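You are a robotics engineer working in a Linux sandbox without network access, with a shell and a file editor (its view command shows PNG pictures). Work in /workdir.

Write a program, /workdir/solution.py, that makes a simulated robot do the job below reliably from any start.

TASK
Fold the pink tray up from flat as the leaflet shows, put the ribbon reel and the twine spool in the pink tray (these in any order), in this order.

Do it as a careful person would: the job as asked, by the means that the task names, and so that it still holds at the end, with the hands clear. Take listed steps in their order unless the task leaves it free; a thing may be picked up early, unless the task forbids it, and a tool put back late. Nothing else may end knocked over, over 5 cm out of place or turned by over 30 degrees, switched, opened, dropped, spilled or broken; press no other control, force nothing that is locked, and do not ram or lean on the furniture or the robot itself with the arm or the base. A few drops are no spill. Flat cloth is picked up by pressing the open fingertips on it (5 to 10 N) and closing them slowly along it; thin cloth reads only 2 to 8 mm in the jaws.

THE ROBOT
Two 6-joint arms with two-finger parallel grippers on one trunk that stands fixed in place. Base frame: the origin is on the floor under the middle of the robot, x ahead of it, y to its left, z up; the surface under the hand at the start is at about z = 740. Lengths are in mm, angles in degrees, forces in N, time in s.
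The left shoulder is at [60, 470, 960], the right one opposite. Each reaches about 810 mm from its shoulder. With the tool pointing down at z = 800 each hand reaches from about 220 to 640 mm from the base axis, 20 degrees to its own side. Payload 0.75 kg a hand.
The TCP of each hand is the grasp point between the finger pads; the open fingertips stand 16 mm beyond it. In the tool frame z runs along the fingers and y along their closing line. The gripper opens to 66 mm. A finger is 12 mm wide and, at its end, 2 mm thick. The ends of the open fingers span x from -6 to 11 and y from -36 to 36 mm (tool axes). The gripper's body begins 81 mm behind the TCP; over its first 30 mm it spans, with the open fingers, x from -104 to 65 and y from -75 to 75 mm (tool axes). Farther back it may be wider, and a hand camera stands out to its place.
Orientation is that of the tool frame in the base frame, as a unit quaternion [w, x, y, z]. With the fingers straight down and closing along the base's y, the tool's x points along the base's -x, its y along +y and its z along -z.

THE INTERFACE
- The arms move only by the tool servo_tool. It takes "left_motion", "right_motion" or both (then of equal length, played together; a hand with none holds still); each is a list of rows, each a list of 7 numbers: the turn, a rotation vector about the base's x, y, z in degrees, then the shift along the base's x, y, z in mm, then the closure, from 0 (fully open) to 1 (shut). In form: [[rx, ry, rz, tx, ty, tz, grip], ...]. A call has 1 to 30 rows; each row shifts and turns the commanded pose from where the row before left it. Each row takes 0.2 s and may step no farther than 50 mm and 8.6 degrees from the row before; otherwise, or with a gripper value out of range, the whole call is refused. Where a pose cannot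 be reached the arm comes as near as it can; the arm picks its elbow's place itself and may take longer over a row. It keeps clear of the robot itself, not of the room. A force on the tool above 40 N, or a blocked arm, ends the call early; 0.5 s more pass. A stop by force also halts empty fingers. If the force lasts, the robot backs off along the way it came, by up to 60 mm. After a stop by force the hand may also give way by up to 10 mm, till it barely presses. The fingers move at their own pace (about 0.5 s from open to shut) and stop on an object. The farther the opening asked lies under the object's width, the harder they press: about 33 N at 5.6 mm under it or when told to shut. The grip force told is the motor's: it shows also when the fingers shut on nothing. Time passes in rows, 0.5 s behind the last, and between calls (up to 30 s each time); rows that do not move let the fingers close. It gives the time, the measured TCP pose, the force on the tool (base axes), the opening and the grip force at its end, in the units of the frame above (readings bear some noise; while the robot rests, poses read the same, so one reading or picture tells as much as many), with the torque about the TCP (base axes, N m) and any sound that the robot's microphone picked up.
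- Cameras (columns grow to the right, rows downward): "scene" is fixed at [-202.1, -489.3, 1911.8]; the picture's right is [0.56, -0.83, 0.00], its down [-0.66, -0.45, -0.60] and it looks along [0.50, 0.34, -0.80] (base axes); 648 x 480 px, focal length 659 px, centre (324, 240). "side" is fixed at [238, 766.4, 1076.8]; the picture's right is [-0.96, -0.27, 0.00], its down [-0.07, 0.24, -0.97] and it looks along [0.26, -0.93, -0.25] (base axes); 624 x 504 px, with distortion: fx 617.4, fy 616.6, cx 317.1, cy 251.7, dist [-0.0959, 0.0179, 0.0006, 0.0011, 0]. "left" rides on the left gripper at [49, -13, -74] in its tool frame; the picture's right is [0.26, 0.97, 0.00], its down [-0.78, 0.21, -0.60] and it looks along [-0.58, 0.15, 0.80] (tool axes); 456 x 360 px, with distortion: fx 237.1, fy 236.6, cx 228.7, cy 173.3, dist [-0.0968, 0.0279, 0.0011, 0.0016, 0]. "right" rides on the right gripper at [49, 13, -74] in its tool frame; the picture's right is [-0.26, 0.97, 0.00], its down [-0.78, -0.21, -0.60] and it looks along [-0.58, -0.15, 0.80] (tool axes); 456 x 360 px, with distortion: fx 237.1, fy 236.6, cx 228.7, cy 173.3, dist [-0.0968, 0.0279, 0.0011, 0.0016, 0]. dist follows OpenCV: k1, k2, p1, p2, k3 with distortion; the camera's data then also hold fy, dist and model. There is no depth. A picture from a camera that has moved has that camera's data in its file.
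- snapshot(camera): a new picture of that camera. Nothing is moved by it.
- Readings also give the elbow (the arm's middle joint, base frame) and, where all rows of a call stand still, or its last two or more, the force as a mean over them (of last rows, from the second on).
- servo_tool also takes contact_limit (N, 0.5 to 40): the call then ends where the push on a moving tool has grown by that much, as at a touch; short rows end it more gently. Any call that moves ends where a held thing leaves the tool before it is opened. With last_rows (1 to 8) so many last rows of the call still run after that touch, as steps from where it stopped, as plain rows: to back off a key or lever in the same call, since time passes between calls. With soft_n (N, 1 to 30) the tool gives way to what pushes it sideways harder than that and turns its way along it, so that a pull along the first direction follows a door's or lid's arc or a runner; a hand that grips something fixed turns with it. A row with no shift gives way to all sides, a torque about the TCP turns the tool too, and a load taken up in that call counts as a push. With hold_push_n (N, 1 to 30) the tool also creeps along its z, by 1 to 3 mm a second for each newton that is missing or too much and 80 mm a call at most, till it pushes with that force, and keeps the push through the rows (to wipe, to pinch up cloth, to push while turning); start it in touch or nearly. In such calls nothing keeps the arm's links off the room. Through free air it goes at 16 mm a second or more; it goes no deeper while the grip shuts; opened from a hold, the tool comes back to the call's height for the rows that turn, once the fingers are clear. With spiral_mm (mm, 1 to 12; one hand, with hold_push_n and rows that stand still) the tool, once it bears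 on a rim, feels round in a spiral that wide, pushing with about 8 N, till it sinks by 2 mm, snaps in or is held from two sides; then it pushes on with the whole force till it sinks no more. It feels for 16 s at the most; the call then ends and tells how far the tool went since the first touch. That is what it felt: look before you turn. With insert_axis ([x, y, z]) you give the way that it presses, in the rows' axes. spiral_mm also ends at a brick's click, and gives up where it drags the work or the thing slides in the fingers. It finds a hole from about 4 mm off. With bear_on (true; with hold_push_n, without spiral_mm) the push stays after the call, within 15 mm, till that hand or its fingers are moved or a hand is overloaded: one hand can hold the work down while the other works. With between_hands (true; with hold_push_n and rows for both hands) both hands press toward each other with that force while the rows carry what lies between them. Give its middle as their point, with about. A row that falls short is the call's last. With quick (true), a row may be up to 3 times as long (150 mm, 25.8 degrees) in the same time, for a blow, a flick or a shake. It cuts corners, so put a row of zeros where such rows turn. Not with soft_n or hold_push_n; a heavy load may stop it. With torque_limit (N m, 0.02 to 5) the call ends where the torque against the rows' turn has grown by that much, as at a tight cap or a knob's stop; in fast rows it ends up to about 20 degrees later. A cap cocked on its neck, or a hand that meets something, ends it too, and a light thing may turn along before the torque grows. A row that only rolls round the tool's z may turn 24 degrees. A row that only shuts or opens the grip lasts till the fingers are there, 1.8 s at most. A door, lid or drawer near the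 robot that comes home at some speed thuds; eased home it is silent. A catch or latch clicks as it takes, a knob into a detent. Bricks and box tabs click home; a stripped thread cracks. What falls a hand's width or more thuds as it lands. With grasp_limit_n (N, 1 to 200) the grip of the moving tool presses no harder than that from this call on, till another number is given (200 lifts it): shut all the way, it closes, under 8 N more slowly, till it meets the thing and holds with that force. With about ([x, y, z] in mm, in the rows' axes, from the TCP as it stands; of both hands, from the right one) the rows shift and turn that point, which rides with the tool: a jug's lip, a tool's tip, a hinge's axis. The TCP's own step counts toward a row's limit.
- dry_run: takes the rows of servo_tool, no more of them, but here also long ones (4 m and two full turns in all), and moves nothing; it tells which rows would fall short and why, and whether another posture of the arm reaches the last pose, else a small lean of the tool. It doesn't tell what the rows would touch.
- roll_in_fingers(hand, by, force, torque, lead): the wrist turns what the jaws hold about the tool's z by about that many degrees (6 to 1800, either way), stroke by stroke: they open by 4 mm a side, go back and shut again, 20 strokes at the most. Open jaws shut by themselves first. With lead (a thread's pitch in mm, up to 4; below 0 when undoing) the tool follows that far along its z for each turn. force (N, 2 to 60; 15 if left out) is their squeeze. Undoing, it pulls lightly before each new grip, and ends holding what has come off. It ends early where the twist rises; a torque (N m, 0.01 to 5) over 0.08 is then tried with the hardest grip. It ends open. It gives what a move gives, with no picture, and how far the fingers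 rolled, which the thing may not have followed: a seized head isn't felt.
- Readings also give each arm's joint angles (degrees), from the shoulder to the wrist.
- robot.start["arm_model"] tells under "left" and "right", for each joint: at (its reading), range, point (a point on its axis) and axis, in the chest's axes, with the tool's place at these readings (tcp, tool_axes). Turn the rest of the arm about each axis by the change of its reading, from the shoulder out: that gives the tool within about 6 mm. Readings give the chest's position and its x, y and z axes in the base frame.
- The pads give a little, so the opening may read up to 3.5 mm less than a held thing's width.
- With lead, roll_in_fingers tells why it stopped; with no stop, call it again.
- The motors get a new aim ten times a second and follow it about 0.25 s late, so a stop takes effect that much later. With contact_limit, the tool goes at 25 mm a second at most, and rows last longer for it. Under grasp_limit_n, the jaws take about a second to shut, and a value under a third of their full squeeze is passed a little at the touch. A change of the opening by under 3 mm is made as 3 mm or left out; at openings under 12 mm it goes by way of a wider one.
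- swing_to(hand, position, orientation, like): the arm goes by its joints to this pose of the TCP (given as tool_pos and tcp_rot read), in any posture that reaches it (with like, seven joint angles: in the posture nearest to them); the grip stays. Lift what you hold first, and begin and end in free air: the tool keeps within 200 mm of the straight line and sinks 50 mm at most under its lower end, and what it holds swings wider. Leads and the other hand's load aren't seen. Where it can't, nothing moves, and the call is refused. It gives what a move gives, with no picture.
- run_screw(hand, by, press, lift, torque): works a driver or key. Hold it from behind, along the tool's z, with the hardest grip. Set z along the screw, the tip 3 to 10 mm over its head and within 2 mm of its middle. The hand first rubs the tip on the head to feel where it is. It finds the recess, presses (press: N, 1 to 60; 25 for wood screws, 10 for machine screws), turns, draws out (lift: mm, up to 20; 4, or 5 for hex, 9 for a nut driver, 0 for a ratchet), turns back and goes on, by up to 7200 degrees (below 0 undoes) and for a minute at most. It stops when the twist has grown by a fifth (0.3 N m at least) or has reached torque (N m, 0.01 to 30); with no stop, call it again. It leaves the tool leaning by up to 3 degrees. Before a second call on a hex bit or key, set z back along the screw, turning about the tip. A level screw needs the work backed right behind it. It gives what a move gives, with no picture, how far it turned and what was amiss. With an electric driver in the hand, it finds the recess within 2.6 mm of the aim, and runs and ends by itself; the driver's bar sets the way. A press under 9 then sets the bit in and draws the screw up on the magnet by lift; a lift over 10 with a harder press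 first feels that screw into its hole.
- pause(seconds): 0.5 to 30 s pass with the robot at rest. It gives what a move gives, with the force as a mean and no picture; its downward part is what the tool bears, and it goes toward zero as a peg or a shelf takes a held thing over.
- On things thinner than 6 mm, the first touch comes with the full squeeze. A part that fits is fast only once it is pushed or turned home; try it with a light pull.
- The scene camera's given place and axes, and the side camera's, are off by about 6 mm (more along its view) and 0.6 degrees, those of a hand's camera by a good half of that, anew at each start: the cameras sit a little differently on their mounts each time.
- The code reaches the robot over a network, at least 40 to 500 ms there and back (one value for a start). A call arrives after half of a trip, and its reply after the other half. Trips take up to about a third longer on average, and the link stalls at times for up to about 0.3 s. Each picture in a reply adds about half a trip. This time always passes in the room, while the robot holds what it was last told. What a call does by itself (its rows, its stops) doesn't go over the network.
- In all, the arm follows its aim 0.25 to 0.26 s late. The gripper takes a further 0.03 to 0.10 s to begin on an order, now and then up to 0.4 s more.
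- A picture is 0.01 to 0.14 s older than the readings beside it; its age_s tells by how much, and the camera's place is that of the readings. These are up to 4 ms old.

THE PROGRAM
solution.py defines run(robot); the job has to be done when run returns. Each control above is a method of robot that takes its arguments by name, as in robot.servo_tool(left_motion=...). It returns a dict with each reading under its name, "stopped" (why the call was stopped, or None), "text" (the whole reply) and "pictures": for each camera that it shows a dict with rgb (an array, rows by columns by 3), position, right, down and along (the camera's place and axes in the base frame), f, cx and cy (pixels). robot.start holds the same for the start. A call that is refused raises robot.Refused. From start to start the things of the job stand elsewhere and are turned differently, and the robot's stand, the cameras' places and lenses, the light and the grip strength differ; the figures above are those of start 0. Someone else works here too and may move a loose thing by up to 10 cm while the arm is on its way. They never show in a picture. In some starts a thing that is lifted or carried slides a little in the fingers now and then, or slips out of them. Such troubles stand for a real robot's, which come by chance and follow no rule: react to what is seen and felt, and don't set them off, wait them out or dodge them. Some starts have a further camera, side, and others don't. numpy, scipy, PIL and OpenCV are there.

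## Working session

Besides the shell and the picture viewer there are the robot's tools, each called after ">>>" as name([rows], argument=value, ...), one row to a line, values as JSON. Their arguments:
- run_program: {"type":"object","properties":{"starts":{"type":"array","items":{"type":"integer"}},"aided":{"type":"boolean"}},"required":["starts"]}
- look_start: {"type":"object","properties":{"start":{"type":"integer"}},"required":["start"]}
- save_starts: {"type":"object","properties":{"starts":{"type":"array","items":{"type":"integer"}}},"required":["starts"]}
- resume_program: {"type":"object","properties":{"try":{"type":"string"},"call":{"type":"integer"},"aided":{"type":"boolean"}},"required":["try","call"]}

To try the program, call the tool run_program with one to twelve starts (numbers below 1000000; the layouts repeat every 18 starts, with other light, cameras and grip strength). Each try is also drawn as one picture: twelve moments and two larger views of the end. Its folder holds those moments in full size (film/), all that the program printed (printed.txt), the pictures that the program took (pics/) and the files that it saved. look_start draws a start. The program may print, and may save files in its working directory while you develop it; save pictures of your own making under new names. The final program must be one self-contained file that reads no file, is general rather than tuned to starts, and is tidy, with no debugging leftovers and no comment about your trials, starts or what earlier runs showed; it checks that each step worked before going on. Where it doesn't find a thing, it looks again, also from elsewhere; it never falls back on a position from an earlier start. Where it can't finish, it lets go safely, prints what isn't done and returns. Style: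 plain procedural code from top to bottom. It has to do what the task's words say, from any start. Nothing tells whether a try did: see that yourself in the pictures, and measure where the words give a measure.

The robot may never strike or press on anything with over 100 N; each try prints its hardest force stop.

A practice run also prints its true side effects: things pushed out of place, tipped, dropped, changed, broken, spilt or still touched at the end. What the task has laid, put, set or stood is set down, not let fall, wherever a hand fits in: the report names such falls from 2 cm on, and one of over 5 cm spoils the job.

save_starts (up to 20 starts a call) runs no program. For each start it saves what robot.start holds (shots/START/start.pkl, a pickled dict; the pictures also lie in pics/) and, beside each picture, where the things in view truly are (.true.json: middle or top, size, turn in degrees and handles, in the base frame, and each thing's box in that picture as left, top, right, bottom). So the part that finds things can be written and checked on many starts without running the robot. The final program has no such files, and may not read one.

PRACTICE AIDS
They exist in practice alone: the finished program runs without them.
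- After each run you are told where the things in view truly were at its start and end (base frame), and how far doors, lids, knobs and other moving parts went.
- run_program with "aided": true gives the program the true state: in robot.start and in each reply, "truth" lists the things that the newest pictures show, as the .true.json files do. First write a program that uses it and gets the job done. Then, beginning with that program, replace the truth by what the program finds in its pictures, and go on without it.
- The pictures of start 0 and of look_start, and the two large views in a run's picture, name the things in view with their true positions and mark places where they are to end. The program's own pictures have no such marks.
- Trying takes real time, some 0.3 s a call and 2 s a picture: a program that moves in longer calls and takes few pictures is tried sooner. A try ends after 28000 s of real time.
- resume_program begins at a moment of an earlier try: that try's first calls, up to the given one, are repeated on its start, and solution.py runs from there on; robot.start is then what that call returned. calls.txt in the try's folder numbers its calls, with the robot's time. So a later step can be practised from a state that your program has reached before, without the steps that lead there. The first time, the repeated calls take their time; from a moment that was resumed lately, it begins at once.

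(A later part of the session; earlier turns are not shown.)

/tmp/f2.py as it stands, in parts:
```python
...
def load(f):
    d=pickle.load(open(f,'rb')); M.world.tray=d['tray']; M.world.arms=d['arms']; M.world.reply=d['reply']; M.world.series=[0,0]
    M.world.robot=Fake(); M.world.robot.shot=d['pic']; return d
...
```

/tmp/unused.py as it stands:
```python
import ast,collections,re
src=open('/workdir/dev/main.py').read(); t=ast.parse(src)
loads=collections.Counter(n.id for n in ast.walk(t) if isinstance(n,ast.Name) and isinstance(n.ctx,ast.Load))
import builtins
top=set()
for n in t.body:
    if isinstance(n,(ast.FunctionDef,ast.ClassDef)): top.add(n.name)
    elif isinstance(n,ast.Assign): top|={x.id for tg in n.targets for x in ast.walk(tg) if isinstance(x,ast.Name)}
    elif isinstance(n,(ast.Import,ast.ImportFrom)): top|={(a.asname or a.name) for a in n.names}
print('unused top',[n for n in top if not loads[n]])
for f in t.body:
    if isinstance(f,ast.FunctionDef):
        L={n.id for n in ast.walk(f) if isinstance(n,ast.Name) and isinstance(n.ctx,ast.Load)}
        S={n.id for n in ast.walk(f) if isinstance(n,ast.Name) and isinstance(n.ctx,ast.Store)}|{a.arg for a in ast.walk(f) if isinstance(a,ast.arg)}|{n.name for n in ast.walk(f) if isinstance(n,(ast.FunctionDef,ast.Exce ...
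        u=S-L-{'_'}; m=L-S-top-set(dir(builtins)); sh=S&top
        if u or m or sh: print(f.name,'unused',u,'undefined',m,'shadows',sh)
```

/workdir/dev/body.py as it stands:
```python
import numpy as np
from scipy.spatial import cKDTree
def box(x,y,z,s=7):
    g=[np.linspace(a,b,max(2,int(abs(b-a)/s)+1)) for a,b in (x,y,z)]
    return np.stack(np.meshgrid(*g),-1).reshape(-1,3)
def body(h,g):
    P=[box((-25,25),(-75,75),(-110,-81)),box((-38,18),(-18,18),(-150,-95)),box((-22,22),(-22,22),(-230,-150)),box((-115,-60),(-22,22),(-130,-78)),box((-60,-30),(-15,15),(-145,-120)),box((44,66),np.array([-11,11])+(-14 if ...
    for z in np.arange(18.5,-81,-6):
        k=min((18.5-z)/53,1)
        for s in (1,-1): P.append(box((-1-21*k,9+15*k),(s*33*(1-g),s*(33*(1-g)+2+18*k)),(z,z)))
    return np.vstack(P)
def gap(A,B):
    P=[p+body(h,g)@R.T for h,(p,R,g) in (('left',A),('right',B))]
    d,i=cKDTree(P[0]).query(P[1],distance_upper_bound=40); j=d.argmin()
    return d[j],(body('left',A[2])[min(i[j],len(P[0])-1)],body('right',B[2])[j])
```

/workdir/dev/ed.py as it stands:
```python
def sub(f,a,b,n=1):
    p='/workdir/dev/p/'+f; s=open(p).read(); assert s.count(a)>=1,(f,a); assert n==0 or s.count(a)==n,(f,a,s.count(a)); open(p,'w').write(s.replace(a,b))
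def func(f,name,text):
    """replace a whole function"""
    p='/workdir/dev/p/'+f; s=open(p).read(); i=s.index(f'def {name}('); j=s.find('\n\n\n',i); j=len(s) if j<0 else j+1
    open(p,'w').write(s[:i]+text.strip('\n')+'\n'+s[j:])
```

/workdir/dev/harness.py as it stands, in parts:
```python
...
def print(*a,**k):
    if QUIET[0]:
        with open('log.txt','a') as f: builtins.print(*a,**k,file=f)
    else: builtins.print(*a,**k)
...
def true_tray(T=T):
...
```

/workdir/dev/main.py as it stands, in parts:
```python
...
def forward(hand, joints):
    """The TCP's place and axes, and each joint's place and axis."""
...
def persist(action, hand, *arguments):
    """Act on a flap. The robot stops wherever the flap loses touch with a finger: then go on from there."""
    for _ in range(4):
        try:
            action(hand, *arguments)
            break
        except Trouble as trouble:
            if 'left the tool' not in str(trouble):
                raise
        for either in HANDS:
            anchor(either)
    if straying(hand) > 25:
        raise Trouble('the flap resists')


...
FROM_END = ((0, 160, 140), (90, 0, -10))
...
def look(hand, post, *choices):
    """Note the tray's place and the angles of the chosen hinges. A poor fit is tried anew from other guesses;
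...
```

>>> run_program(starts=[236,231,237,222], aided=true)

```text
start 236: the program ran to its end; ended at 1034 s after 531 calls; force stops 0; side effects: none; picture: runs/074_start236/film.png
truly, at the start (base frame, mm): pink tray middle [357.0, 17.0, 741.0], turned 66.0 degrees; ribbon reel middle [393.0, 383.0, 750.0], turned -88.0 degrees; pink tray inside top [354.0, 18.0, 743.0], turned 66.0 degrees; twine spool middle [383.0, -289.0, 755.0], turned 73.0 degrees; pink tray left front ear middle [389.0, -145.0, 741.0], turned to 0.0 degrees (shut 90.0, open 0.0); pink tray left outer wall middle [301.0, -109.0, 741.0], turned to 0.0 degrees (shut 90.0, open 0.0); pink tray left wall top middle [288.0, -139.0, 741.0], turned to 0.0 degrees (shut 90.0, open 0.0); pink tray front wall middle [445.0, -22.0, 741.0], turned to 0.0 degrees (shut 90.0, open 0.0); pink tray left inner wall middle [275.0, -168.0, 741.0], turned to 0.0 degrees (shut 90.0, open 0.0); pink tray left back ear middle [216.0, -68.0, 741.0], turned to 0.0 degrees (shut 90.0, open 0.0); pink tray back wall middle [270.0, 56.0, 741.0], turned to 0.0 degrees (shut 90.0, open 0.0); pink tray right front ear middle [498.0, 101.0, 741.0], turned to 0.0 degrees (shut 90.0, open 0.0); pink tray right back ear middle [326.0, 178.0, 741.0], turned to 0.0 degrees (shut 90.0, open 0.0); card tray leaflet middle [627.0, 88.0, 873.0], turned -98.0 degrees; pink tray right outer wall middle [413.0, 142.0, 741.0], turned to 0.0 degrees (shut 90.0, open 0.0); pink tray right wall top middle [427.0, 172.0, 741.0], turned to 0.0 degrees (shut 90.0, open 0.0)
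truly, at the end (base frame, mm): pink tray middle [350.0, 22.0, 741.0], turned 88.0 degrees; ribbon reel middle [352.0, 65.0, 753.0], turned -88.0 degrees; pink tray inside top [346.0, 22.0, 743.0], turned 88.0 degrees; twine spool middle [351.0, -19.0, 758.0], turned 73.0 degrees; pink tray right wall top middle [353.0, 127.0, 800.0], turned to 90.3 degrees (shut 90.0, open 0.0); foam sticker f middle [490.0, -473.0, 754.0], turned -90.0 degrees; pink tray right outer wall middle [354.0, 130.0, 771.0], turned to 89.5 degrees (shut 90.0, open 0.0); pink tray right front ear middle [390.0, 126.0, 769.0], turned to 89.6 degrees (shut 90.0, open 0.0); pink tray right inner wall middle [353.0, 123.0, 771.0], turned to 89.0 degrees (shut 90.0, open 0.0); pink tray right back ear middle [317.0, 128.0, 769.0], turned to 89.6 degrees (shut 90.0, open 0.0); red foam heart middle [487.0, -539.0, 754.0], turned -90.0 degrees; foam sticker p middle [568.0, -473.0, 754.0], turned -90.0 degrees; pink tray left wall top middle [347.0, -83.0, 800.0], turned to 90.1 degrees (shut 90.0, open 0.0); pink tray left outer wall middle [347.0, -87.0, 771.0], turned to 89.5 degrees (shut 90.0, open 0.0); pink tray left front ear middle [383.0, -84.0, 769.0], turned to 89.6 degrees (shut 90.0, open 0.0); pink tray left inner wall middle [347.0, -79.0, 771.0], turned to 89.2 degrees (shut 90.0, open 0.0)
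truly, parts that move: pink tray left front ear turns from 90 (shut) to 0 (open) degrees: 0 at the start, -54.6 to 149.6 on the way, 89.6 at the end; pink tray left outer wall turns from 90 (shut) to 0 (open) degrees: 0 at the start, 0 to 90.5 on the way, 89.5 at the end; pink tray left wall top turns from 90 (shut) to 0 (open) degrees: 0 at the start, -0.2 to 99.6 on the way, 90.1 at the end; pink tray front wall turns from 90 (shut) to 0 (open) degrees: 0 at the start, 0 to 153.6 on the way, 90.6 at the end; pink tray left inner wall turns from 90 (shut) to 0 (open) degrees: 0 at the start, -0.1 to 111.4 on the way, 89.2 at the end; pink tray left back ear turns from 90 (shut) to 0 (open) degrees: 0 at the start, -55.7 to 147.7 on the way, 89.6 at the end; pink tray back wall turns from 90 (shut) to 0 (open) degrees: 0 at the start, 0 to 153.9 on the way, 90.6 at the end; pink tray right front ear turns from 90 (shut) to 0 (open) degrees: 0 at the start, -54.6 to 152.3 on the way, 89.6 at the end
Trying to fold the left end: the tabs did not click
The tray is folded, and the ribbon reel and the twine spool are in it.

start 231: the program ran to its end; ended at 1249 s after 537 calls; force stops 0; side effects: none; picture: runs/074_start231/film.png
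truly, at the start (base frame, mm): pink tray middle [458.0, 30.0, 741.0], turned 84.0 degrees; ribbon reel middle [488.0, 401.0, 750.0], turned -63.0 degrees; pink tray inside top [454.0, 30.0, 743.0], turned 84.0 degrees; twine spool middle [502.0, -284.0, 755.0], turned 68.0 degrees; pink tray left back ear middle [349.0, -93.0, 741.0], turned to 0.0 degrees (shut 90.0, open 0.0); pink tray right back ear middle [379.0, 174.0, 741.0], turned to 0.0 degrees (shut 90.0, open 0.0); pink tray back wall middle [363.0, 41.0, 741.0], turned to 0.0 degrees (shut 90.0, open 0.0); pink tray right wall top middle [477.0, 199.0, 741.0], turned to 0.0 degrees (shut 90.0, open 0.0); pink tray right inner wall middle [480.0, 230.0, 741.0], turned to 0.0 degrees (shut 90.0, open 0.0); pink tray right outer wall middle [473.0, 166.0, 741.0], turned to 0.0 degrees (shut 90.0, open 0.0); pink tray left outer wall middle [442.0, -107.0, 741.0], turned to 0.0 degrees (shut 90.0, open 0.0); pink tray left wall top middle [438.0, -139.0, 741.0], turned to 0.0 degrees (shut 90.0, open 0.0); pink tray left inner wall middle [435.0, -171.0, 741.0], turned to 0.0 degrees (shut 90.0, open 0.0); pink tray right front ear middle [567.0, 153.0, 741.0], turned to 0.0 degrees (shut 90.0, open 0.0); pink tray left front ear middle [536.0, -115.0, 741.0], turned to 0.0 degrees (shut 90.0, open 0.0); pink tray front wall middle [553.0, 19.0, 741.0], turned to 0.0 degrees (shut 90.0, open 0.0)
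truly, at the end (base frame, mm): pink tray middle [356.0, 22.0, 741.0], turned 89.0 degrees; ribbon reel middle [357.0, 65.0, 753.0], turned -63.0 degrees; pink tray inside top [352.0, 22.0, 743.0], turned 89.0 degrees; twine spool middle [355.0, -18.0, 758.0], turned 68.0 degrees; pink tray right wall top middle [358.0, 127.0, 800.0], turned to 90.1 degrees (shut 90.0, open 0.0); pink tray right outer wall middle [358.0, 131.0, 771.0], turned to 89.5 degrees (shut 90.0, open 0.0); pink tray right front ear middle [395.0, 127.0, 769.0], turned to 89.6 degrees (shut 90.0, open 0.0); pink tray right inner wall middle [358.0, 124.0, 771.0], turned to 89.2 degrees (shut 90.0, open 0.0); pink tray right back ear middle [322.0, 128.0, 769.0], turned to 89.6 degrees (shut 90.0, open 0.0); foam sticker f middle [590.0, -423.0, 754.0], turned -90.0 degrees; pink tray left wall top middle [354.0, -83.0, 800.0], turned to 89.8 degrees (shut 90.0, open 0.0); red foam heart middle [587.0, -489.0, 754.0], turned -90.0 degrees; pink tray left outer wall middle [354.0, -86.0, 771.0], turned to 89.5 degrees (shut 90.0, open 0.0); pink tray left front ear middle [391.0, -83.0, 769.0], turned to 89.6 degrees (shut 90.0, open 0.0); pink tray left inner wall middle [354.0, -79.0, 771.0], turned to 89.5 degrees (shut 90.0, open 0.0); pink tray left back ear middle [318.0, -82.0, 769.0], turned to 89.6 degrees (shut 90.0, open 0.0)
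truly, parts that move: pink tray left back ear turns from 90 (shut) to 0 (open) degrees: 0 at the start, -60.8 to 146.3 on the way, 89.6 at the end; pink tray right back ear turns from 90 (shut) to 0 (open) degrees: 0 at the start, -60.8 to 149.2 on the way, 89.6 at the end; pink tray back wall turns from 90 (shut) to 0 (open) degrees: 0 at the start, 0 to 155.4 on the way, 90.6 at the end; pink tray right wall top turns from 90 (shut) to 0 (open) degrees: 0 at the start, -0.1 to 99.9 on the way, 90.1 at the end; pink tray right inner wall turns from 90 (shut) to 0 (open) degrees: 0 at the start, 0 to 111.1 on the way, 89.2 at the end; pink tray right outer wall turns from 90 (shut) to 0 (open) degrees: 0 at the start, 0 to 90.5 on the way, 89.5 at the end; pink tray left outer wall turns from 90 (shut) to 0 (open) degrees: 0 at the start, 0 to 90.5 on the way, 89.5 at the end; pink tray left wall top turns from 90 (shut) to 0 (open) degrees: 0 at the start, -0.1 to 99.7 on the way, 89.8 at the end
Trying to fold the left end: the tabs did not click
The tray is folded, and the ribbon reel and the twine spool are in it.

start 237: the program ran to its end; ended at 1251 s after 621 calls; force stops 0; side effects: none; picture: runs/074_start237/film.png
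truly, at the start (base frame, mm): pink tray middle [402.0, -27.0, 742.0], turned -69.0 degrees; ribbon reel middle [446.0, 265.0, 750.0], turned -77.0 degrees; pink tray inside top [406.0, -26.0, 743.0], turned -69.0 degrees; twine spool middle [444.0, -412.0, 755.0], turned 85.0 degrees; pink tray right inner wall middle [474.0, -215.0, 741.0], turned to 0.0 degrees (shut 90.0, open 0.0); pink tray right wall top middle [463.0, -186.0, 741.0], turned to 0.0 degrees (shut 90.0, open 0.0); pink tray left outer wall middle [352.0, 101.0, 742.0], turned to -0.0 degrees (shut 90.0, open 0.0); pink tray left wall top middle [341.0, 131.0, 741.0], turned to 0.0 degrees (shut 90.0, open 0.0); pink tray right outer wall middle [451.0, -156.0, 742.0], turned to -0.0 degrees (shut 90.0, open 0.0); pink tray right front ear middle [362.0, -187.0, 742.0], turned to 0.0 degrees (shut 90.0, open 0.0); pink tray left front ear middle [265.0, 65.0, 741.0], turned to -0.0 degrees (shut 90.0, open 0.0); pink tray left inner wall middle [329.0, 161.0, 741.0], turned to 0.0 degrees (shut 90.0, open 0.0); pink tray left back ear middle [441.0, 132.0, 742.0], turned to 0.0 degrees (shut 90.0, open 0.0); pink tray front wall middle [313.0, -62.0, 742.0], turned to -0.0 degrees (shut 90.0, open 0.0); pink tray right back ear middle [538.0, -119.0, 741.0], turned to -0.0 degrees (shut 90.0, open 0.0); pink tray back wall middle [491.0, 7.0, 742.0], turned to -0.0 degrees (shut 90.0, open 0.0)
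truly, at the end (base frame, mm): pink tray middle [357.0, 20.0, 741.0], turned -90.0 degrees; ribbon reel middle [358.0, 59.0, 753.0], turned -77.0 degrees; pink tray inside top [361.0, 20.0, 743.0], turned -90.0 degrees; twine spool middle [357.0, -20.0, 758.0], turned 86.0 degrees; pink tray left wall top middle [357.0, 125.0, 800.0], turned to 90.0 degrees (shut 90.0, open 0.0); pink tray left outer wall middle [357.0, 129.0, 771.0], turned to 89.5 degrees (shut 90.0, open 0.0); pink tray left back ear middle [393.0, 125.0, 769.0], turned to 89.6 degrees (shut 90.0, open 0.0); pink tray left inner wall middle [357.0, 122.0, 771.0], turned to 89.3 degrees (shut 90.0, open 0.0); pink tray left front ear middle [320.0, 125.0, 769.0], turned to 89.6 degrees (shut 90.0, open 0.0); pink tray right wall top middle [357.0, -85.0, 800.0], turned to 89.7 degrees (shut 90.0, open 0.0); pink tray right outer wall middle [357.0, -88.0, 771.0], turned to 89.5 degrees (shut 90.0, open 0.0); pink tray right back ear middle [393.0, -85.0, 769.0], turned to 89.6 degrees (shut 90.0, open 0.0); pink tray right inner wall middle [357.0, -81.0, 771.0], turned to 89.6 degrees (shut 90.0, open 0.0); pink tray right front ear middle [320.0, -85.0, 769.0], turned to 89.6 degrees (shut 90.0, open 0.0); foam sticker f middle [540.0, -573.0, 754.0], turned -90.0 degrees; card tray leaflet middle [660.0, -119.0, 873.0], turned -99.0 degrees
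truly, parts that move: pink tray right inner wall turns from 90 (shut) to 0 (open) degrees: 0 at the start, -0.1 to 111.4 on the way, 89.6 at the end; pink tray right wall top turns from 90 (shut) to 0 (open) degrees: 0 at the start, -0.3 to 99.6 on the way, 89.7 at the end; pink tray left outer wall turns from 90 (shut) to 0 (open) degrees: -0 at the start, -0 to 90.5 on the way, 89.5 at the end; pink tray left wall top turns from 90 (shut) to 0 (open) degrees: 0 at the start, -0.3 to 98.5 on the way, 90 at the end; pink tray right outer wall turns from 90 (shut) to 0 (open) degrees: -0 at the start, -0 to 90.5 on the way, 89.5 at the end; pink tray right front ear turns from 90 (shut) to 0 (open) degrees: 0 at the start, -57 to 145.6 on the way, 89.6 at the end; pink tray left front ear turns from 90 (shut) to 0 (open) degrees: -0 at the start, -57 to 151.6 on the way, 89.6 at the end; pink tray left inner wall turns from 90 (shut) to 0 (open) degrees: 0 at the start, 0 to 112.1 on the way, 89.3 at the end
Trying to find the blank: the tray did not slide into place
Trying to fold the right end: the tabs did not click
Trying to put the ribbon reel in the tray: the ribbon reel is no longer there
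The tray is folded, and the ribbon reel and the twine spool are in it.

start 222: the program ran to its end; ended at 1199 s after 528 calls; force stops 0; side effects: none; picture: runs/074_start222/film.png
truly, at the start (base frame, mm): pink tray middle [375.0, -11.0, 741.0], turned -115.0 degrees; ribbon reel middle [388.0, 372.0, 750.0], turned -108.0 degrees; pink tray inside top [379.0, -12.0, 743.0], turned -115.0 degrees; twine spool middle [420.0, -331.0, 755.0], turned 90.0 degrees; pink tray right back ear middle [404.0, -172.0, 741.0], turned to 0.0 degrees (shut 90.0, open 0.0); pink tray right wall top middle [304.0, -165.0, 741.0], turned to 0.0 degrees (shut 90.0, open 0.0); pink tray right inner wall middle [290.0, -194.0, 741.0], turned to 0.0 degrees (shut 90.0, open 0.0); pink tray right outer wall middle [317.0, -135.0, 741.0], turned to 0.0 degrees (shut 90.0, open 0.0); pink tray right front ear middle [233.0, -93.0, 741.0], turned to 0.0 degrees (shut 90.0, open 0.0); pink tray back wall middle [462.0, -51.0, 741.0], turned to 0.0 degrees (shut 90.0, open 0.0); pink tray left front ear middle [346.0, 151.0, 741.0], turned to 0.0 degrees (shut 90.0, open 0.0); pink tray left outer wall middle [433.0, 114.0, 741.0], turned to 0.0 degrees (shut 90.0, open 0.0); pink tray front wall middle [288.0, 30.0, 741.0], turned to 0.0 degrees (shut 90.0, open 0.0); pink tray left wall top middle [446.0, 144.0, 741.0], turned to 0.0 degrees (shut 90.0, open 0.0); pink tray left inner wall middle [460.0, 173.0, 741.0], turned to 0.0 degrees (shut 90.0, open 0.0); pink tray left back ear middle [517.0, 72.0, 741.0], turned to 0.0 degrees (shut 90.0, open 0.0)
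truly, at the end (base frame, mm): pink tray middle [350.0, 30.0, 741.0], turned -89.0 degrees; ribbon reel middle [351.0, 71.0, 753.0], turned -108.0 degrees; pink tray inside top [354.0, 30.0, 743.0], turned -89.0 degrees; twine spool middle [351.0, -10.0, 758.0], turned 91.0 degrees; pink tray left wall top middle [348.0, 135.0, 800.0], turned to 90.4 degrees (shut 90.0, open 0.0); foam sticker f middle [490.0, -473.0, 754.0], turned -90.0 degrees; pink tray left back ear middle [384.0, 136.0, 769.0], turned to 89.6 degrees (shut 90.0, open 0.0); pink tray left outer wall middle [348.0, 138.0, 771.0], turned to 89.5 degrees (shut 90.0, open 0.0); pink tray left inner wall middle [348.0, 131.0, 771.0], turned to 88.9 degrees (shut 90.0, open 0.0); pink tray left front ear middle [311.0, 134.0, 770.0], turned to 89.6 degrees (shut 90.0, open 0.0); foam sticker p middle [568.0, -473.0, 754.0], turned -90.0 degrees; red foam heart middle [487.0, -539.0, 754.0], turned -90.0 degrees; pink tray right wall top middle [353.0, -76.0, 799.0], turned to 90.6 degrees (shut 90.0, open 0.0); pink tray right outer wall middle [353.0, -79.0, 771.0], turned to 89.5 degrees (shut 90.0, open 0.0); pink tray right back ear middle [389.0, -75.0, 769.0], turned to 89.6 degrees (shut 90.0, open 0.0); pink tray right inner wall middle [352.0, -72.0, 771.0], turned to 88.6 degrees (shut 90.0, open 0.0)
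truly, parts that move: pink tray right back ear turns from 90 (shut) to 0 (open) degrees: 0 at the start, -52.8 to 149.7 on the way, 89.6 at the end; pink tray right wall top turns from 90 (shut) to 0 (open) degrees: 0 at the start, 0 to 99.8 on the way, 90.6 at the end; pink tray right inner wall turns from 90 (shut) to 0 (open) degrees: 0 at the start, -0.1 to 107.5 on the way, 88.6 at the end; pink tray right outer wall turns from 90 (shut) to 0 (open) degrees: 0 at the start, 0 to 90.5 on the way, 89.5 at the end; pink tray right front ear turns from 90 (shut) to 0 (open) degrees: 0 at the start, -58.6 to 148.2 on the way, 89.6 at the end; pink tray back wall turns from 90 (shut) to 0 (open) degrees: 0 at the start, 0 to 153.1 on the way, 90.6 at the end; pink tray left front ear turns from 90 (shut) to 0 (open) degrees: 0 at the start, -58.6 to 150.5 on the way, 89.6 at the end; pink tray left outer wall turns from 90 (shut) to 0 (open) degrees: 0 at the start, 0 to 90.5 on the way, 89.5 at the end
Trying to fold the left end: the tabs did not click
The tray is folded, and the ribbon reel and the twine spool are in it.
```

```bash
cd /workdir; cp dev/sol070.py solution.py; for s in 236 231 237 222; do echo == $s; sed -n '/fold_the_left_ears/,/fold_the_right_end/p' runs/074_start$s/log.txt | grep -v 'STOP.*left the tool' | sed -e 's/ e[fn][LR]=[0-9]* / /g' -e 's/ e[fn][LR]=[0-9]* / /g' | grep -E 'SKIP|OFFSET|heard|_end|Trying|STOP|CLOSE|JOINT|o[LR]=-?[0-9]+/' | cut -d'|' -f1 | cut -c1-110; done
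```

```text
== 236
 look v47 t533 q1.07 x=349/347 y=-9/-13 yaw=-1/-1 oL=-1/0 tL=-1/-0 iL=-0/0 
 look v53 t604 q1.07 x=349/347 y=-10/-13 yaw=-1/-1 oL=-0/0 tL=-1/-0 iL=0/0 
 look v54 t626 q1.08 x=347/347 y=-11/-14 yaw=-0/0 oL=9/9 tL=-1/-0 iL=0/0 
SKIP LATCH left
 latch_end t664 x=347 y=-13 yaw=-1 wf=91 wn=91 oL=52 tL=56 iL=55 
Trying to fold the left end: the tabs did not click
 look v55 t684 q1.05+1.05+1.05+1.05+1.05 x=349/347 y=-10/-13 yaw=-1/-1 oL=51/52 tL=55/56 iL=55/55 
 look v58 t710 q1.05+0.99+0.99+1.01+1.02 x=346/347 y=-10/-13 yaw=-2/-1 oL=50/52 tL=55/56 iL=55/55 
  heard click, click
 latch_end t750 x=347 y=-11 yaw=-2 wf=91 wn=91 oL=90 tL=80 iL=99 
OFFSET left 18 8
 press_end t775 x=347 y=3 yaw=-2 wf=91 wn=91 oL=90 tL=90 iL=89 
MARK fold_the_left_end t780.1 real967
 look v60 t783 q1.06+1.06+1.06+1.06+0.93 x=350/347 y=5/3 yaw=-1/-2 oR=-0/0 tR=-1/0 iR=-0/-0 
 look v65 t829 q1.06 x=348/347 y=7/3 yaw=-1/-2 oR=-0/0 tR=-1/0 iR=0/-0 
 look v66 t852 q1.06+1.06+1.06+0.98+0.92 x=347/347 y=7/4 yaw=-1/-2 oR=10/10 tR=-2/-0 iR=0/0 
  heard click, click
 latch_end t898 x=347 y=4 yaw=-1 oR=90 tR=80 wf=91 iR=99 wn=91 oL=90 tL=90 iL=89 
OFFSET right -18 25
 press_end t923 x=348 y=24 yaw=-2 oR=90 tR=90 wf=91 iR=89 wn=91 oL=90 tL=90 iL=89 
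MARK fold_the_right_end t928.0 real1154
== 231
 look v47 t624 q1.07 x=351/353 y=-9/-14 yaw=-1/-1 oL=-1/0 tL=-1/-0 iL=-1/0 
 look v53 t713 q1.07 x=351/353 y=-11/-14 yaw=-1/-1 oL=-1/0 tL=-1/-0 iL=1/0 
 look v54 t741 q1.06+1.06+1.06+0.92+0.98 x=351/353 y=-12/-14 yaw=-0/0 oL=8/8 tL=1/5 iL=5/1 
SKIP LATCH left
 latch_end t796 x=353 y=-13 yaw=-1 wn=91 tL=58 iL=59 oL=52 wf=91 
Trying to fold the left end: the tabs did not click
 look v55 t819 q1.07 x=350/353 y=-10/-14 yaw=-1/-1 oL=52/52 tL=55/58 iL=58/59 
 look v58 t848 q1.07 x=349/353 y=-9/-14 yaw=-1/-1 oL=52/52 tL=58/58 iL=58/59 
  heard click, click
 latch_end t895 x=352 y=-12 yaw=-1 wn=91 tL=80 iL=99 oL=90 wf=91 
OFFSET left 18 9
 press_end t924 x=353 y=3 yaw=-1 wn=91 tL=90 iL=89 oL=90 wf=91 
MARK fold_the_left_end t931.6 real1074
 look v60 t935 q1.07 x=352/353 y=6/3 yaw=-1/-1 oR=-0/0 tR=-1/0 iR=-0/0 
 look v65 t988 q1.08 x=349/353 y=7/3 yaw=-0/-1 oR=-0/0 tR=-1/0 iR=0/0 
 look v66 t1016 q1.07 x=351/353 y=8/3 yaw=-1/-1 oR=8/8 tR=0/6 iR=4/-0 
  heard click, click
 latch_end t1079 x=354 y=3 yaw=-1 wn=91 tL=90 iL=89 oL=90 oR=90 tR=80 iR=99 wf=91 
OFFSET right -18 26
 press_end t1109 x=355 y=24 yaw=-1 wn=91 tL=90 iL=89 oL=90 oR=90 tR=90 iR=90 wf=91 
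MARK fold_the_right_end t1116.4 real1312
== 237
 look v58 t681 q1.08 x=351/354 y=-12/-13 yaw=-0/0 oL=2/0 tL=-4/-0 iL=-1/0 
 look v64 t759 q1.07 x=350/354 y=-11/-13 yaw=-0/0 oL=-0/0 tL=-1/-0 iL=1/0 
 look v65 t784 q1.08 x=350/354 y=-13/-14 yaw=-0/0 oL=9/10 tL=-2/-0 iL=0/0 
  heard click, click
 latch_end t838 x=356 y=-11 oL=90 tL=80 iL=99 wn=91 wf=91 
OFFSET left 18 5
 press_end t866 x=356 y=1 yaw=-1 oL=90 tL=90 iL=89 wn=91 wf=91 
MARK fold_the_left_end t871.6 real1025
 look v67 t875 q1.07 x=354/356 y=2/1 yaw=-1/-1 oR=1/0 tR=-3/0 iR=-1/-0 
 look v72 t916 q1.07 x=352/356 y=3/1 yaw=-0/-1 oR=-0/0 tR=-1/0 iR=0/-0 
 look v73 t940 q1.07 x=353/355 y=5/2 yaw=-1/-1 oR=10/9 tR=-8/-0 iR=6/0 
SKIP LATCH right
 latch_end t984 x=356 y=2 iR=60 tR=57 oL=90 tL=90 oR=52 iL=89 wn=90 wf=91 
Trying to fold the right end: the tabs did not click
 look v74 t1005 q1.08 x=353/356 y=4/2 yaw=-0/0 oR=51/52 tR=58/57 iR=59/60 
 look v77 t1025 q1.08 x=352/356 y=3/2 yaw=-0/0 oR=52/52 tR=57/57 iR=59/60 
  heard click, click
 latch_end t1071 x=357 y=-3 iR=99 tR=80 oL=90 tL=90 oR=90 iL=89 wn=90 wf=91 
OFFSET right -18 21
 press_end t1098 x=357 y=20 iR=90 tR=90 oL=90 tL=90 oR=90 iL=89 wn=90 wf=91 
MARK fold_the_right_end t1104.4 real1311
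== 222
 look v47 t618 q1.06 x=352/353 y=-12/-9 yaw=-0/0 oL=2/0 tL=-3/-0 iL=-1/0 
 look v53 t692 q1.08 x=351/353 y=-12/-9 yaw=-0/0 oL=0/0 tL=-1/-0 iL=0/0 
 look v54 t719 q1.08 x=351/352 y=-13/-10 yaw=0/1 oL=9/9 tL=0/4 iL=3/-0 
  heard click, click
SKIP LATCH left
 latch_end t768 x=353 y=-8 wf=91 oL=90 wn=88 tL=81 iL=98 
Trying to fold the left end: the tabs did not click
 look v55 t791 q1.06 x=352/353 y=-11/-8 yaw=-0/0 oL=89/90 tL=55/81 iL=54/98 
 latch_end t870 x=351 y=-5 yaw=1 wf=91 oL=90 wn=88 tL=84 iL=95 
OFFSET left 18 8
 press_end t899 x=350 y=10 yaw=1 wf=91 oL=90 wn=88 tL=90 iL=89 
MARK fold_the_left_end t906.0 real1062
 look v59 t910 q1.07 x=349/350 y=7/10 yaw=1/1 oR=1/0 tR=-2/0 iR=-1/-0 
 look v64 t955 q1.08 x=348/350 y=8/10 yaw=2/1 oR=-0/0 tR=-1/0 iR=0/-0 
 look v65 t982 q1.07 x=348/350 y=8/10 yaw=1/1 oR=6/6 tR=1/7 iR=5/-0 
  heard click, click
 latch_end t1035 x=351 y=8 yaw=1 tR=80 iR=99 oR=90 wf=91 oL=90 wn=89 tL=90 iL=89 
OFFSET right -18 26
 press_end t1064 x=350 y=30 yaw=1 tR=91 iR=89 oR=90 wf=91 oL=90 wn=89 tL=90 iL=89 
MARK fold_the_right_end t1071.2 real1274
```

```bash
cd /workdir; sed -n '1,/find_the_blank/p' runs/074_start237/log.txt | cut -c1-150; sed -n '/fold_the_right_end/,$p' runs/074_start237/log.txt | cut -d'|' -f1 | cut -c1-110; ls runs/074_start237/pics | grep png | head -24 | tr '\n' ' '; python3 - <<'E'
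import cv2,glob,numpy as np
f=sorted(glob.glob('/workdir/runs/074_start237/film/*.png'))[:3]; ims=[cv2.resize(cv2.imread(x),(456,360)) for x in f]
g=sorted(glob.glob('/workdir/runs/074_start237/pics/*_right.png'))[5:8]; ims2=[cv2.imread(x) for x in g]
cv2.imwrite('/tmp/a.png',np.vstack([np.hstack(ims),np.hstack(ims2)]))
E
```

```text
 look v9 t45 q1.08 x=367/371 y=-21/-25 yaw=12/12 | 
 look v10 t63 q1.09 x=355/359 y=-25/-28 yaw=7/7 | 
 look v11 t81 q1.09 x=350/354 y=-24/-28 yaw=5/5 | 
 look v12 t98 q1.08 x=345/350 y=-23/-29 yaw=3/3 | 
Trying to find the blank: the tray did not slide into place
 trouble t115 x=343 y=-27 yaw=1
 withdrawn t126 x=343 y=-27 yaw=1
 look v21 t172 q1.09 x=334/338 y=-19/-22 yaw=-0/0 | 
MARK find_the_blank t236.9 real248
MARK fold_the_right_end t1104.4 real1311
 look v79 t1108 q1.06 x=354/357 y=24/20 yaw=-0/0 
 spot v80 t1113 ribbo [444. 265.] ([446.0, 265.0, 750.0], 0)
 spot v81 t1116 ribbo None ([446.0, 265.0, 750.0], 0)
 spot v82 t1120 ribbo [445. 266.] ([446.0, 265.0, 750.0], 0)
 spot v83 t1125 ribbo [444. 266.] ([446.0, 265.0, 750.0], 0)
 spot v84 t1126 ribbo None ([455.0, 208.0, 750.0], 0)
 took t1126 x=357 y=20 iR=90 tR=90 oL=90 tL=90 oR=90 enR=90 enL=90 iL=89 efL=90 wn=90 efR=90 wf=91 
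Trying to put the ribbon reel in the tray: the ribbon reel is no longer there
 trouble t1126 x=357 y=20 iR=90 tR=90 oL=90 tL=90 oR=90 enR=90 enL=90 iL=89 efL=90 wn=90 efR=90 wf=91
 withdrawn t1138 x=357 y=20 iR=90 tR=90 oL=90 tL=90 oR=90 enR=90 enL=90 iL=89 efL=90 wn=90 efR=90 wf=91
 look v85 t1140 q1.07 x=355/357 y=23/20 yaw=-0/0 
 spot v86 t1144 ribbo None ([456.0, 200.0, 750.0], 0)
 spot v87 t1147 ribbo None ([456.0, 200.0, 750.0], 0)
 spot v88 t1150 ribbo [453. 202.] ([456.0, 200.0, 750.0], 0)
 spot v89 t1156 ribbo [454. 203.] ([456.0, 200.0, 750.0], 0)
 spot v90 t1157 ribbo [454. 203.] ([456.0, 200.0, 750.0], 0)
 took t1162 x=357 y=20 iR=90 tR=90 oL=90 tL=90 oR=90 enR=90 enL=90 iL=89 efL=90 wn=90 efR=90 wf=91 
 look v91 t1164 q1.05+1.05+1.05+1.05+1.05 x=355/357 y=21/20 yaw=-0/0 
 spot v92 t1183 ribbo [355.  62.] ([358.0, 59.0, 753.0], 0)
MARK put_the_ribbon_reel_in_the_tray t1185.9 real1373
 look v93 t1188 q1.04+0.97+0.97+1.04+1.04 x=355/357 y=21/20 yaw=-0/0 
 spot v94 t1194 twine None ([444.0, -412.0, 755.0], 0)
 spot v95 t1198 twine None ([444.0, -412.0, 755.0], 0)
 spot v96 t1201 twine [ 443. -410.] ([444.0, -412.0, 755.0], 0)
 spot v97 t1206 twine [ 443. -411.] ([444.0, -412.0, 755.0], 0)
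 spot v98 t1208 twine [ 444. -410.] ([444.0, -412.0, 755.0], 0)
 took t1212 x=357 y=20 iR=90 tR=90 oL=90 tL=90 oR=90 enR=90 enL=90 iL=89 efL=90 wn=90 efR=90 wf=91 
 look v99 t1214 q1.06+0.78+0.78+0.92+1.06 x=354/357 y=24/20 yaw=0/0 
 spot v100 t1238 twine [353. -18.] ([357.0, -20.0, 758.0], 0)
MARK put_the_twine_spool_in_the_tray t1240.4 real1414
 look v101 t1242 q1.02+0.69+0.69+1.02+1.02 x=355/357 y=23/20 yaw=-0/0 
 spot v102 t1248 ribbo [356.  62.] ([358.0, 59.0, 753.0], 0)
MARK see_the_ribbon_reel_still_in_the_tray t1251.2 real1422
The tray is folded, and the ribbon reel and the twine spool are in it.
END t1251 x=357 y=20 iR=90 tR=90 oL=90 tL=90 oR=90 enR=90 enL=90 iL=89 efL=90 wn=90 efR=90 wf=91
.

000_left.png 000_right.png 000_scene.png 000_side.png 004_left.png 007_left.png 009_left.png 011_left.png 015_right.png 017_right.png 020_right.png 022_right.png 037_right.png 050_right.png 063_right.png 076_right.png 096_left.png 099_left.png 101_left.png 103_left.png 107_right.png 109_right.png 112_right.png 114_right.png 
```

View /tmp/a.png

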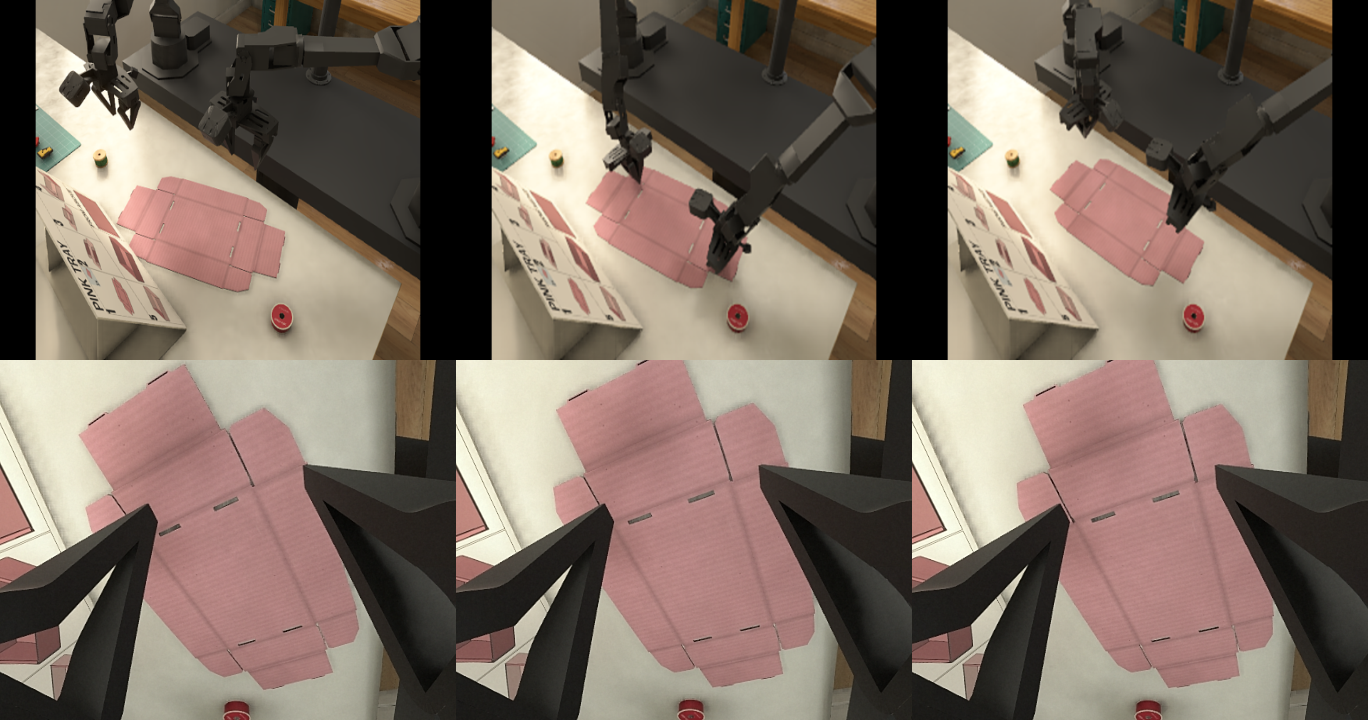

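```bash
cd /workdir; python3 - <<'E'
import sys,pickle,glob,re,numpy as np
for f in sorted(glob.glob('dev/cache/*_looks.pkl')):
    L=[l for l in pickle.load(open(f,'rb')) if l['by']=='bring_tray' and abs(l['prior']['x']-385)<.01]
    L0=[l for l in pickle.load(open(f,'rb')) if l['by']=='bring_tray' and abs(l['prior']['x']-335)<.01]
    print(f[19:22],*['%.0f/%.0f'%(l['got']['x']-335,l['got']['yaw']) for l in L0],';',*['%.0f/%.0f'%(l['got']['x']-385,l['got']['yaw']) for l in L],end=' | ')
E
echo; sed -n '/find_the_blank/,/fold_the_right_ears/p' runs/074_start237/log.txt | grep -E 'yaw=[-0-9/]+ \|' | cut -c1-60; python3 - <<'E'
import sys,pickle; sys.path.insert(0,'/workdir/dev')
import harness as H, numpy as np
M=H.M; f=open('/workdir/runs/074_start237/replies.pkl','rb')
while True:
    n,r,T,arms,tray=pickle.load(f)
    if r['clock']>62: break
    if 26<r['clock']:
        s=''
        for h in M.HANDS:
            a=arms[h]; p,R=M.forward(h,np.delete(r[h+'_joint angles'],2)+a.errors[:6])[:2]; tip=p+R@[4,0,16.5]; want=a.place+a.rotation@[4,0,16.5]
            s+=f" {h[0]} {(tip-[0,0,740]).round()} e{(tip-want).round()} F{np.round(r[h+'_contact_force'])}"
        if tip[2]<760: t=H.true_tray(T); print(r['clock'],s,t['x'],t['y'],t['yaw'])
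E
```

```text
198 20/-3 3/-0 ; 5/-0 | 199 18/-4 3/-1 ; 3/-0 | 200 7/-3 1/0 ; 6/-0 | 201 33/11 21/6 11/3 2/1 ; 2/-1 | 202 4/3 ; 6/0 | 203 12/-7 8/-3 0/0 ; 1/0 | 205 8/-6 5/-1 ; 5/-0 | 206 6/3 -0/0 ; 2/-0 | 207 4/-2 -0/0 ; 1/-1 | 212 4/2 5/-0 ; 3/-0 | 213 13/-0 0/0 3/-0 ; 4/0 | 215 14/5 2/1 ; 4/0 | 220 2/5 1/1 ; 4/-1 | 221 13/-6 2/-1 ; 3/-0 | 222 12/-4 4/-0 ; 3/-1 | 223 8/-5 3/-1 ; 4/-1 | 224 8/4 2/-1 ; 4/-0 | 225 8/-2 1/1 ; 3/-1 | 226 10/-0 -1/-0 ; 1/-0 | 227 22/-4 5/0 ; 4/-1 | 228 3/0 ; 4/-1 | 229 6/-2 ; 5/-1 | 230 3/3 5/1 ; 2/-1 | 231 10/-0 -1/0 ; 5/-0 | 232 17/5 3/1 ; 2/-0 | 233 18/6 4/1 ; 3/0 | 234 16/-3 1/0 ; 4/-0 | 235 14/-3 3/-1 ; 5/-1 | 236 7/-3 ; 5/-1 | 237 29/10 18/6 14/5 13/4 ; | 238 3/4 3/0 ; 7/-0 | 239 12/-5 3/-1 ; 6/-0 | 240 9/-3 -0/-0 ; 2/-0 | 241 12/-6 5/-1 ; 3/-1 | 242 12/5 4/0 ; 3/-0 | 243 4/-1 -1/0 ; 4/0 | 
 look v40 t239 q1.09 x=335/338 y=-20/-22 yaw=-0/0 | 
 look v44 t339 q1.08 x=335/337 y=-21/-22 yaw=-2/-2 | efL=-30
 look v45 t357 q1.08 x=385/388 y=-18/-21 yaw=-1/-1 | efL=-30
 look v49 t457 q1.08 x=386/389 y=-20/-22 yaw=-1/0 | enR=-31 
 look v50 t475 q1.08 x=352/355 y=-9/-12 yaw=-0/0 | enR=-31 e
33.8  l [368. 144.  14.] e[ 1.  1. -1.] F[ 0. -1.  2.] r [ 444. -145.   16.] e[-2. -0.  1.] F[1. 1. 1.] 402.0 -27.0 21.0
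35.9  l [368. 141.   5.] e[ 2. -1.  2.] F[ 2. -2. 11.] r [ 446. -146.    4.] e[-0. -1.  1.] F[-2. -1. 14.] 402.0 -28.0 21.0
39.7  l [365. 148.   5.] e[-0.  1.  2.] F[-5.  4. 20.] r [ 335. -152.    4.] e[-0. -2.  1.] F[11.  2. 10.] 371.0 -25.0 12.0
53.0  l [362. 145.  15.] e[-0.  0. -0.] F[ 1. -2.  3.] r [ 394. -149.   14.] e[ 0. -1. -1.] F[2. 1. 2.] 371.0 -25.0 12.0
55.1  l [363. 144.   5.] e[ 0. -1.  2.] F[-4.  4. 16.] r [ 395. -148.    4.] e[ 1. -0.  1.] F[-2. -2. 12.] 372.0 -25.0 12.0
57.7  l [365. 142.   5.] e[ 0. -2.  2.] F[-9.  7. 20.] r [ 336. -153.    4.] e[ 1. -3.  1.] F[11.  2. 10.] 359.0 -28.0 7.0
```

```bash
cd /workdir; python3 - <<'E'
import sys; sys.path.insert(0,'/workdir/dev')
from ed import *
sub('d_fold.py','''    for _ in range(4):
        look('right', FROM_END)''','''    for _ in range(9):
        look('right', FROM_END)''')
E
dev/mk.sh; python3 /tmp/unused.py; awk 'length>120' dev/main.py; cp dev/main.py solution.py; cp dev/main.py dev/sol075.py; diff dev/sol070.py solution.py
```

```text
unused top ['run']
657a658,660
> # The angle of an end flap's creases once it has sprung open.
> SPRUNG = 52
> 
680a684,689
> def view_from(hand, at, leans):
>     set_gap(hand, FULL_GAP)
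>     swing(hand, at, aim(*leans))
>     return take_view(hand)
> 
> 
682c691,692
<     """Note the tray's place and the angles of the chosen hinges; where it isn't made out, look from higher up."""
---
>     """Note the tray's place and the angles of the chosen hinges. A poor fit is tried anew from other guesses;
>     where the tray isn't made out at all, look from higher up."""
684,686c694
<         set_gap(hand, FULL_GAP)
<         swing(hand, np.add(post[0], (0, 0, rise)), aim(*post[1]))
<         view = take_view(hand)
---
>         view = view_from(hand, np.add(post[0], (0, 0, rise)), post[1])
688,691c696,701
<         for guess in (world.tray, tray):
<             if quality < 0.99:
<                 anew = measure(view, search_tray(view, guess), choices)
<                 tray, quality = max((tray, quality), anew, key=lambda fit: fit[1])
---
>         slid = [{**world.tray, 'y': world.tray['y'] + shift} for shift in (-25, 25)]
>         for guess in (search_tray(view, world.tray), search_tray(view, tray), *slid):
>             if quality < 1.06:
>                 anew = measure(view, guess, choices)
>                 if anew[1] > quality + 0.025:
>                     tray, quality = anew
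724c734
<     for _ in range(4):
---
>     for _ in range(9):
869c879
<     world.tray[name] = 82
---
>     world.tray[name] = 88
878c888
<         sides = [side for side in (FAR, NEAR) if world.tray['ear', side, hand] < 72]
---
>         sides = [side for side in (FAR, NEAR) if world.tray['ear', side, hand] < 81]
901a912,916
> def end_shape(hand, angle):
>     """An end flap with all three creases at that angle."""
>     return {(part, hand): angle for part in ('outer', 'top', 'inner')}
> 
> 
970c985,991
<     """Press the end's top strip down level."""
---
>     """Centre an end between the fingers, which slides the tray back to its known place, and press its top level."""
>     set_gap(hand, FULL_GAP)
>     swing(hand, (0, 104.5, 110), aim(180))
>     move(hand, [{'at': (0, 104.5, 38)}], 15)
>     move(hand, [{'gap': gap} for gap in (50, 36, 24, 16, 11, 11, 11)])
>     persist(set_gap, hand, 36)
>     persist(move, hand, [{'by': (0, 0, 70)}])
1005,1009c1026
<     look(hand, HIGH_FRONT, flap_shapes(hand))
<     stands = flap(hand)[0] > 65
<     if stands:
<         world.tray.update({(part, hand): 90 for part in ('outer', 'top', 'inner')})
<         look(hand, FROM_ABOVE)
---
>     view = view_from(hand, *HIGH_FRONT)
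1011c1028
<     return stands
---
>     return cover(view, world.tray) > cover(view, {**world.tray, **end_shape(hand, SPRUNG)})
1016c1033,1037
<     stood = end_stands(hand)
---
>     look(hand, HIGH_FRONT, flap_shapes(hand))
>     stand_off(hand)
>     stood = flap(hand)[0] > 70
>     if stood:
>         world.tray.update(end_shape(hand, 90))
1018a1040,1041
>         if flap(hand)[0] < 25:
>             fold_ears(hand)
1026d1048
<         world.tray.update({(part, hand): 90 for part in ('outer', 'top', 'inner')})
1029,1032d1050
<         if not end_stands(hand):
<             raise Trouble('the end sprang open')
<     press_end(hand)
<     stand_off(hand)
1033a1052
>         world.tray.update(end_shape(hand, SPRUNG))
1034a1054,1057
>     world.tray.update(end_shape(hand, 90))
>     press_end(hand)
>     if not end_stands(hand):
>         raise Trouble('the end sprang open')
1166,1169c1189,1190
<     set_gap(hand, FULL_GAP)
<     for at, leans in INSIDE_LOOKS:
<         swing(hand, at, aim(*leans))
<         place = spot_thing(take_view(hand), thing.faces, 2 * HALF_CARD)
---
>     for post in INSIDE_LOOKS:
>         place = spot_thing(view_from(hand, *post), thing.faces, 2 * HALF_CARD)
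```

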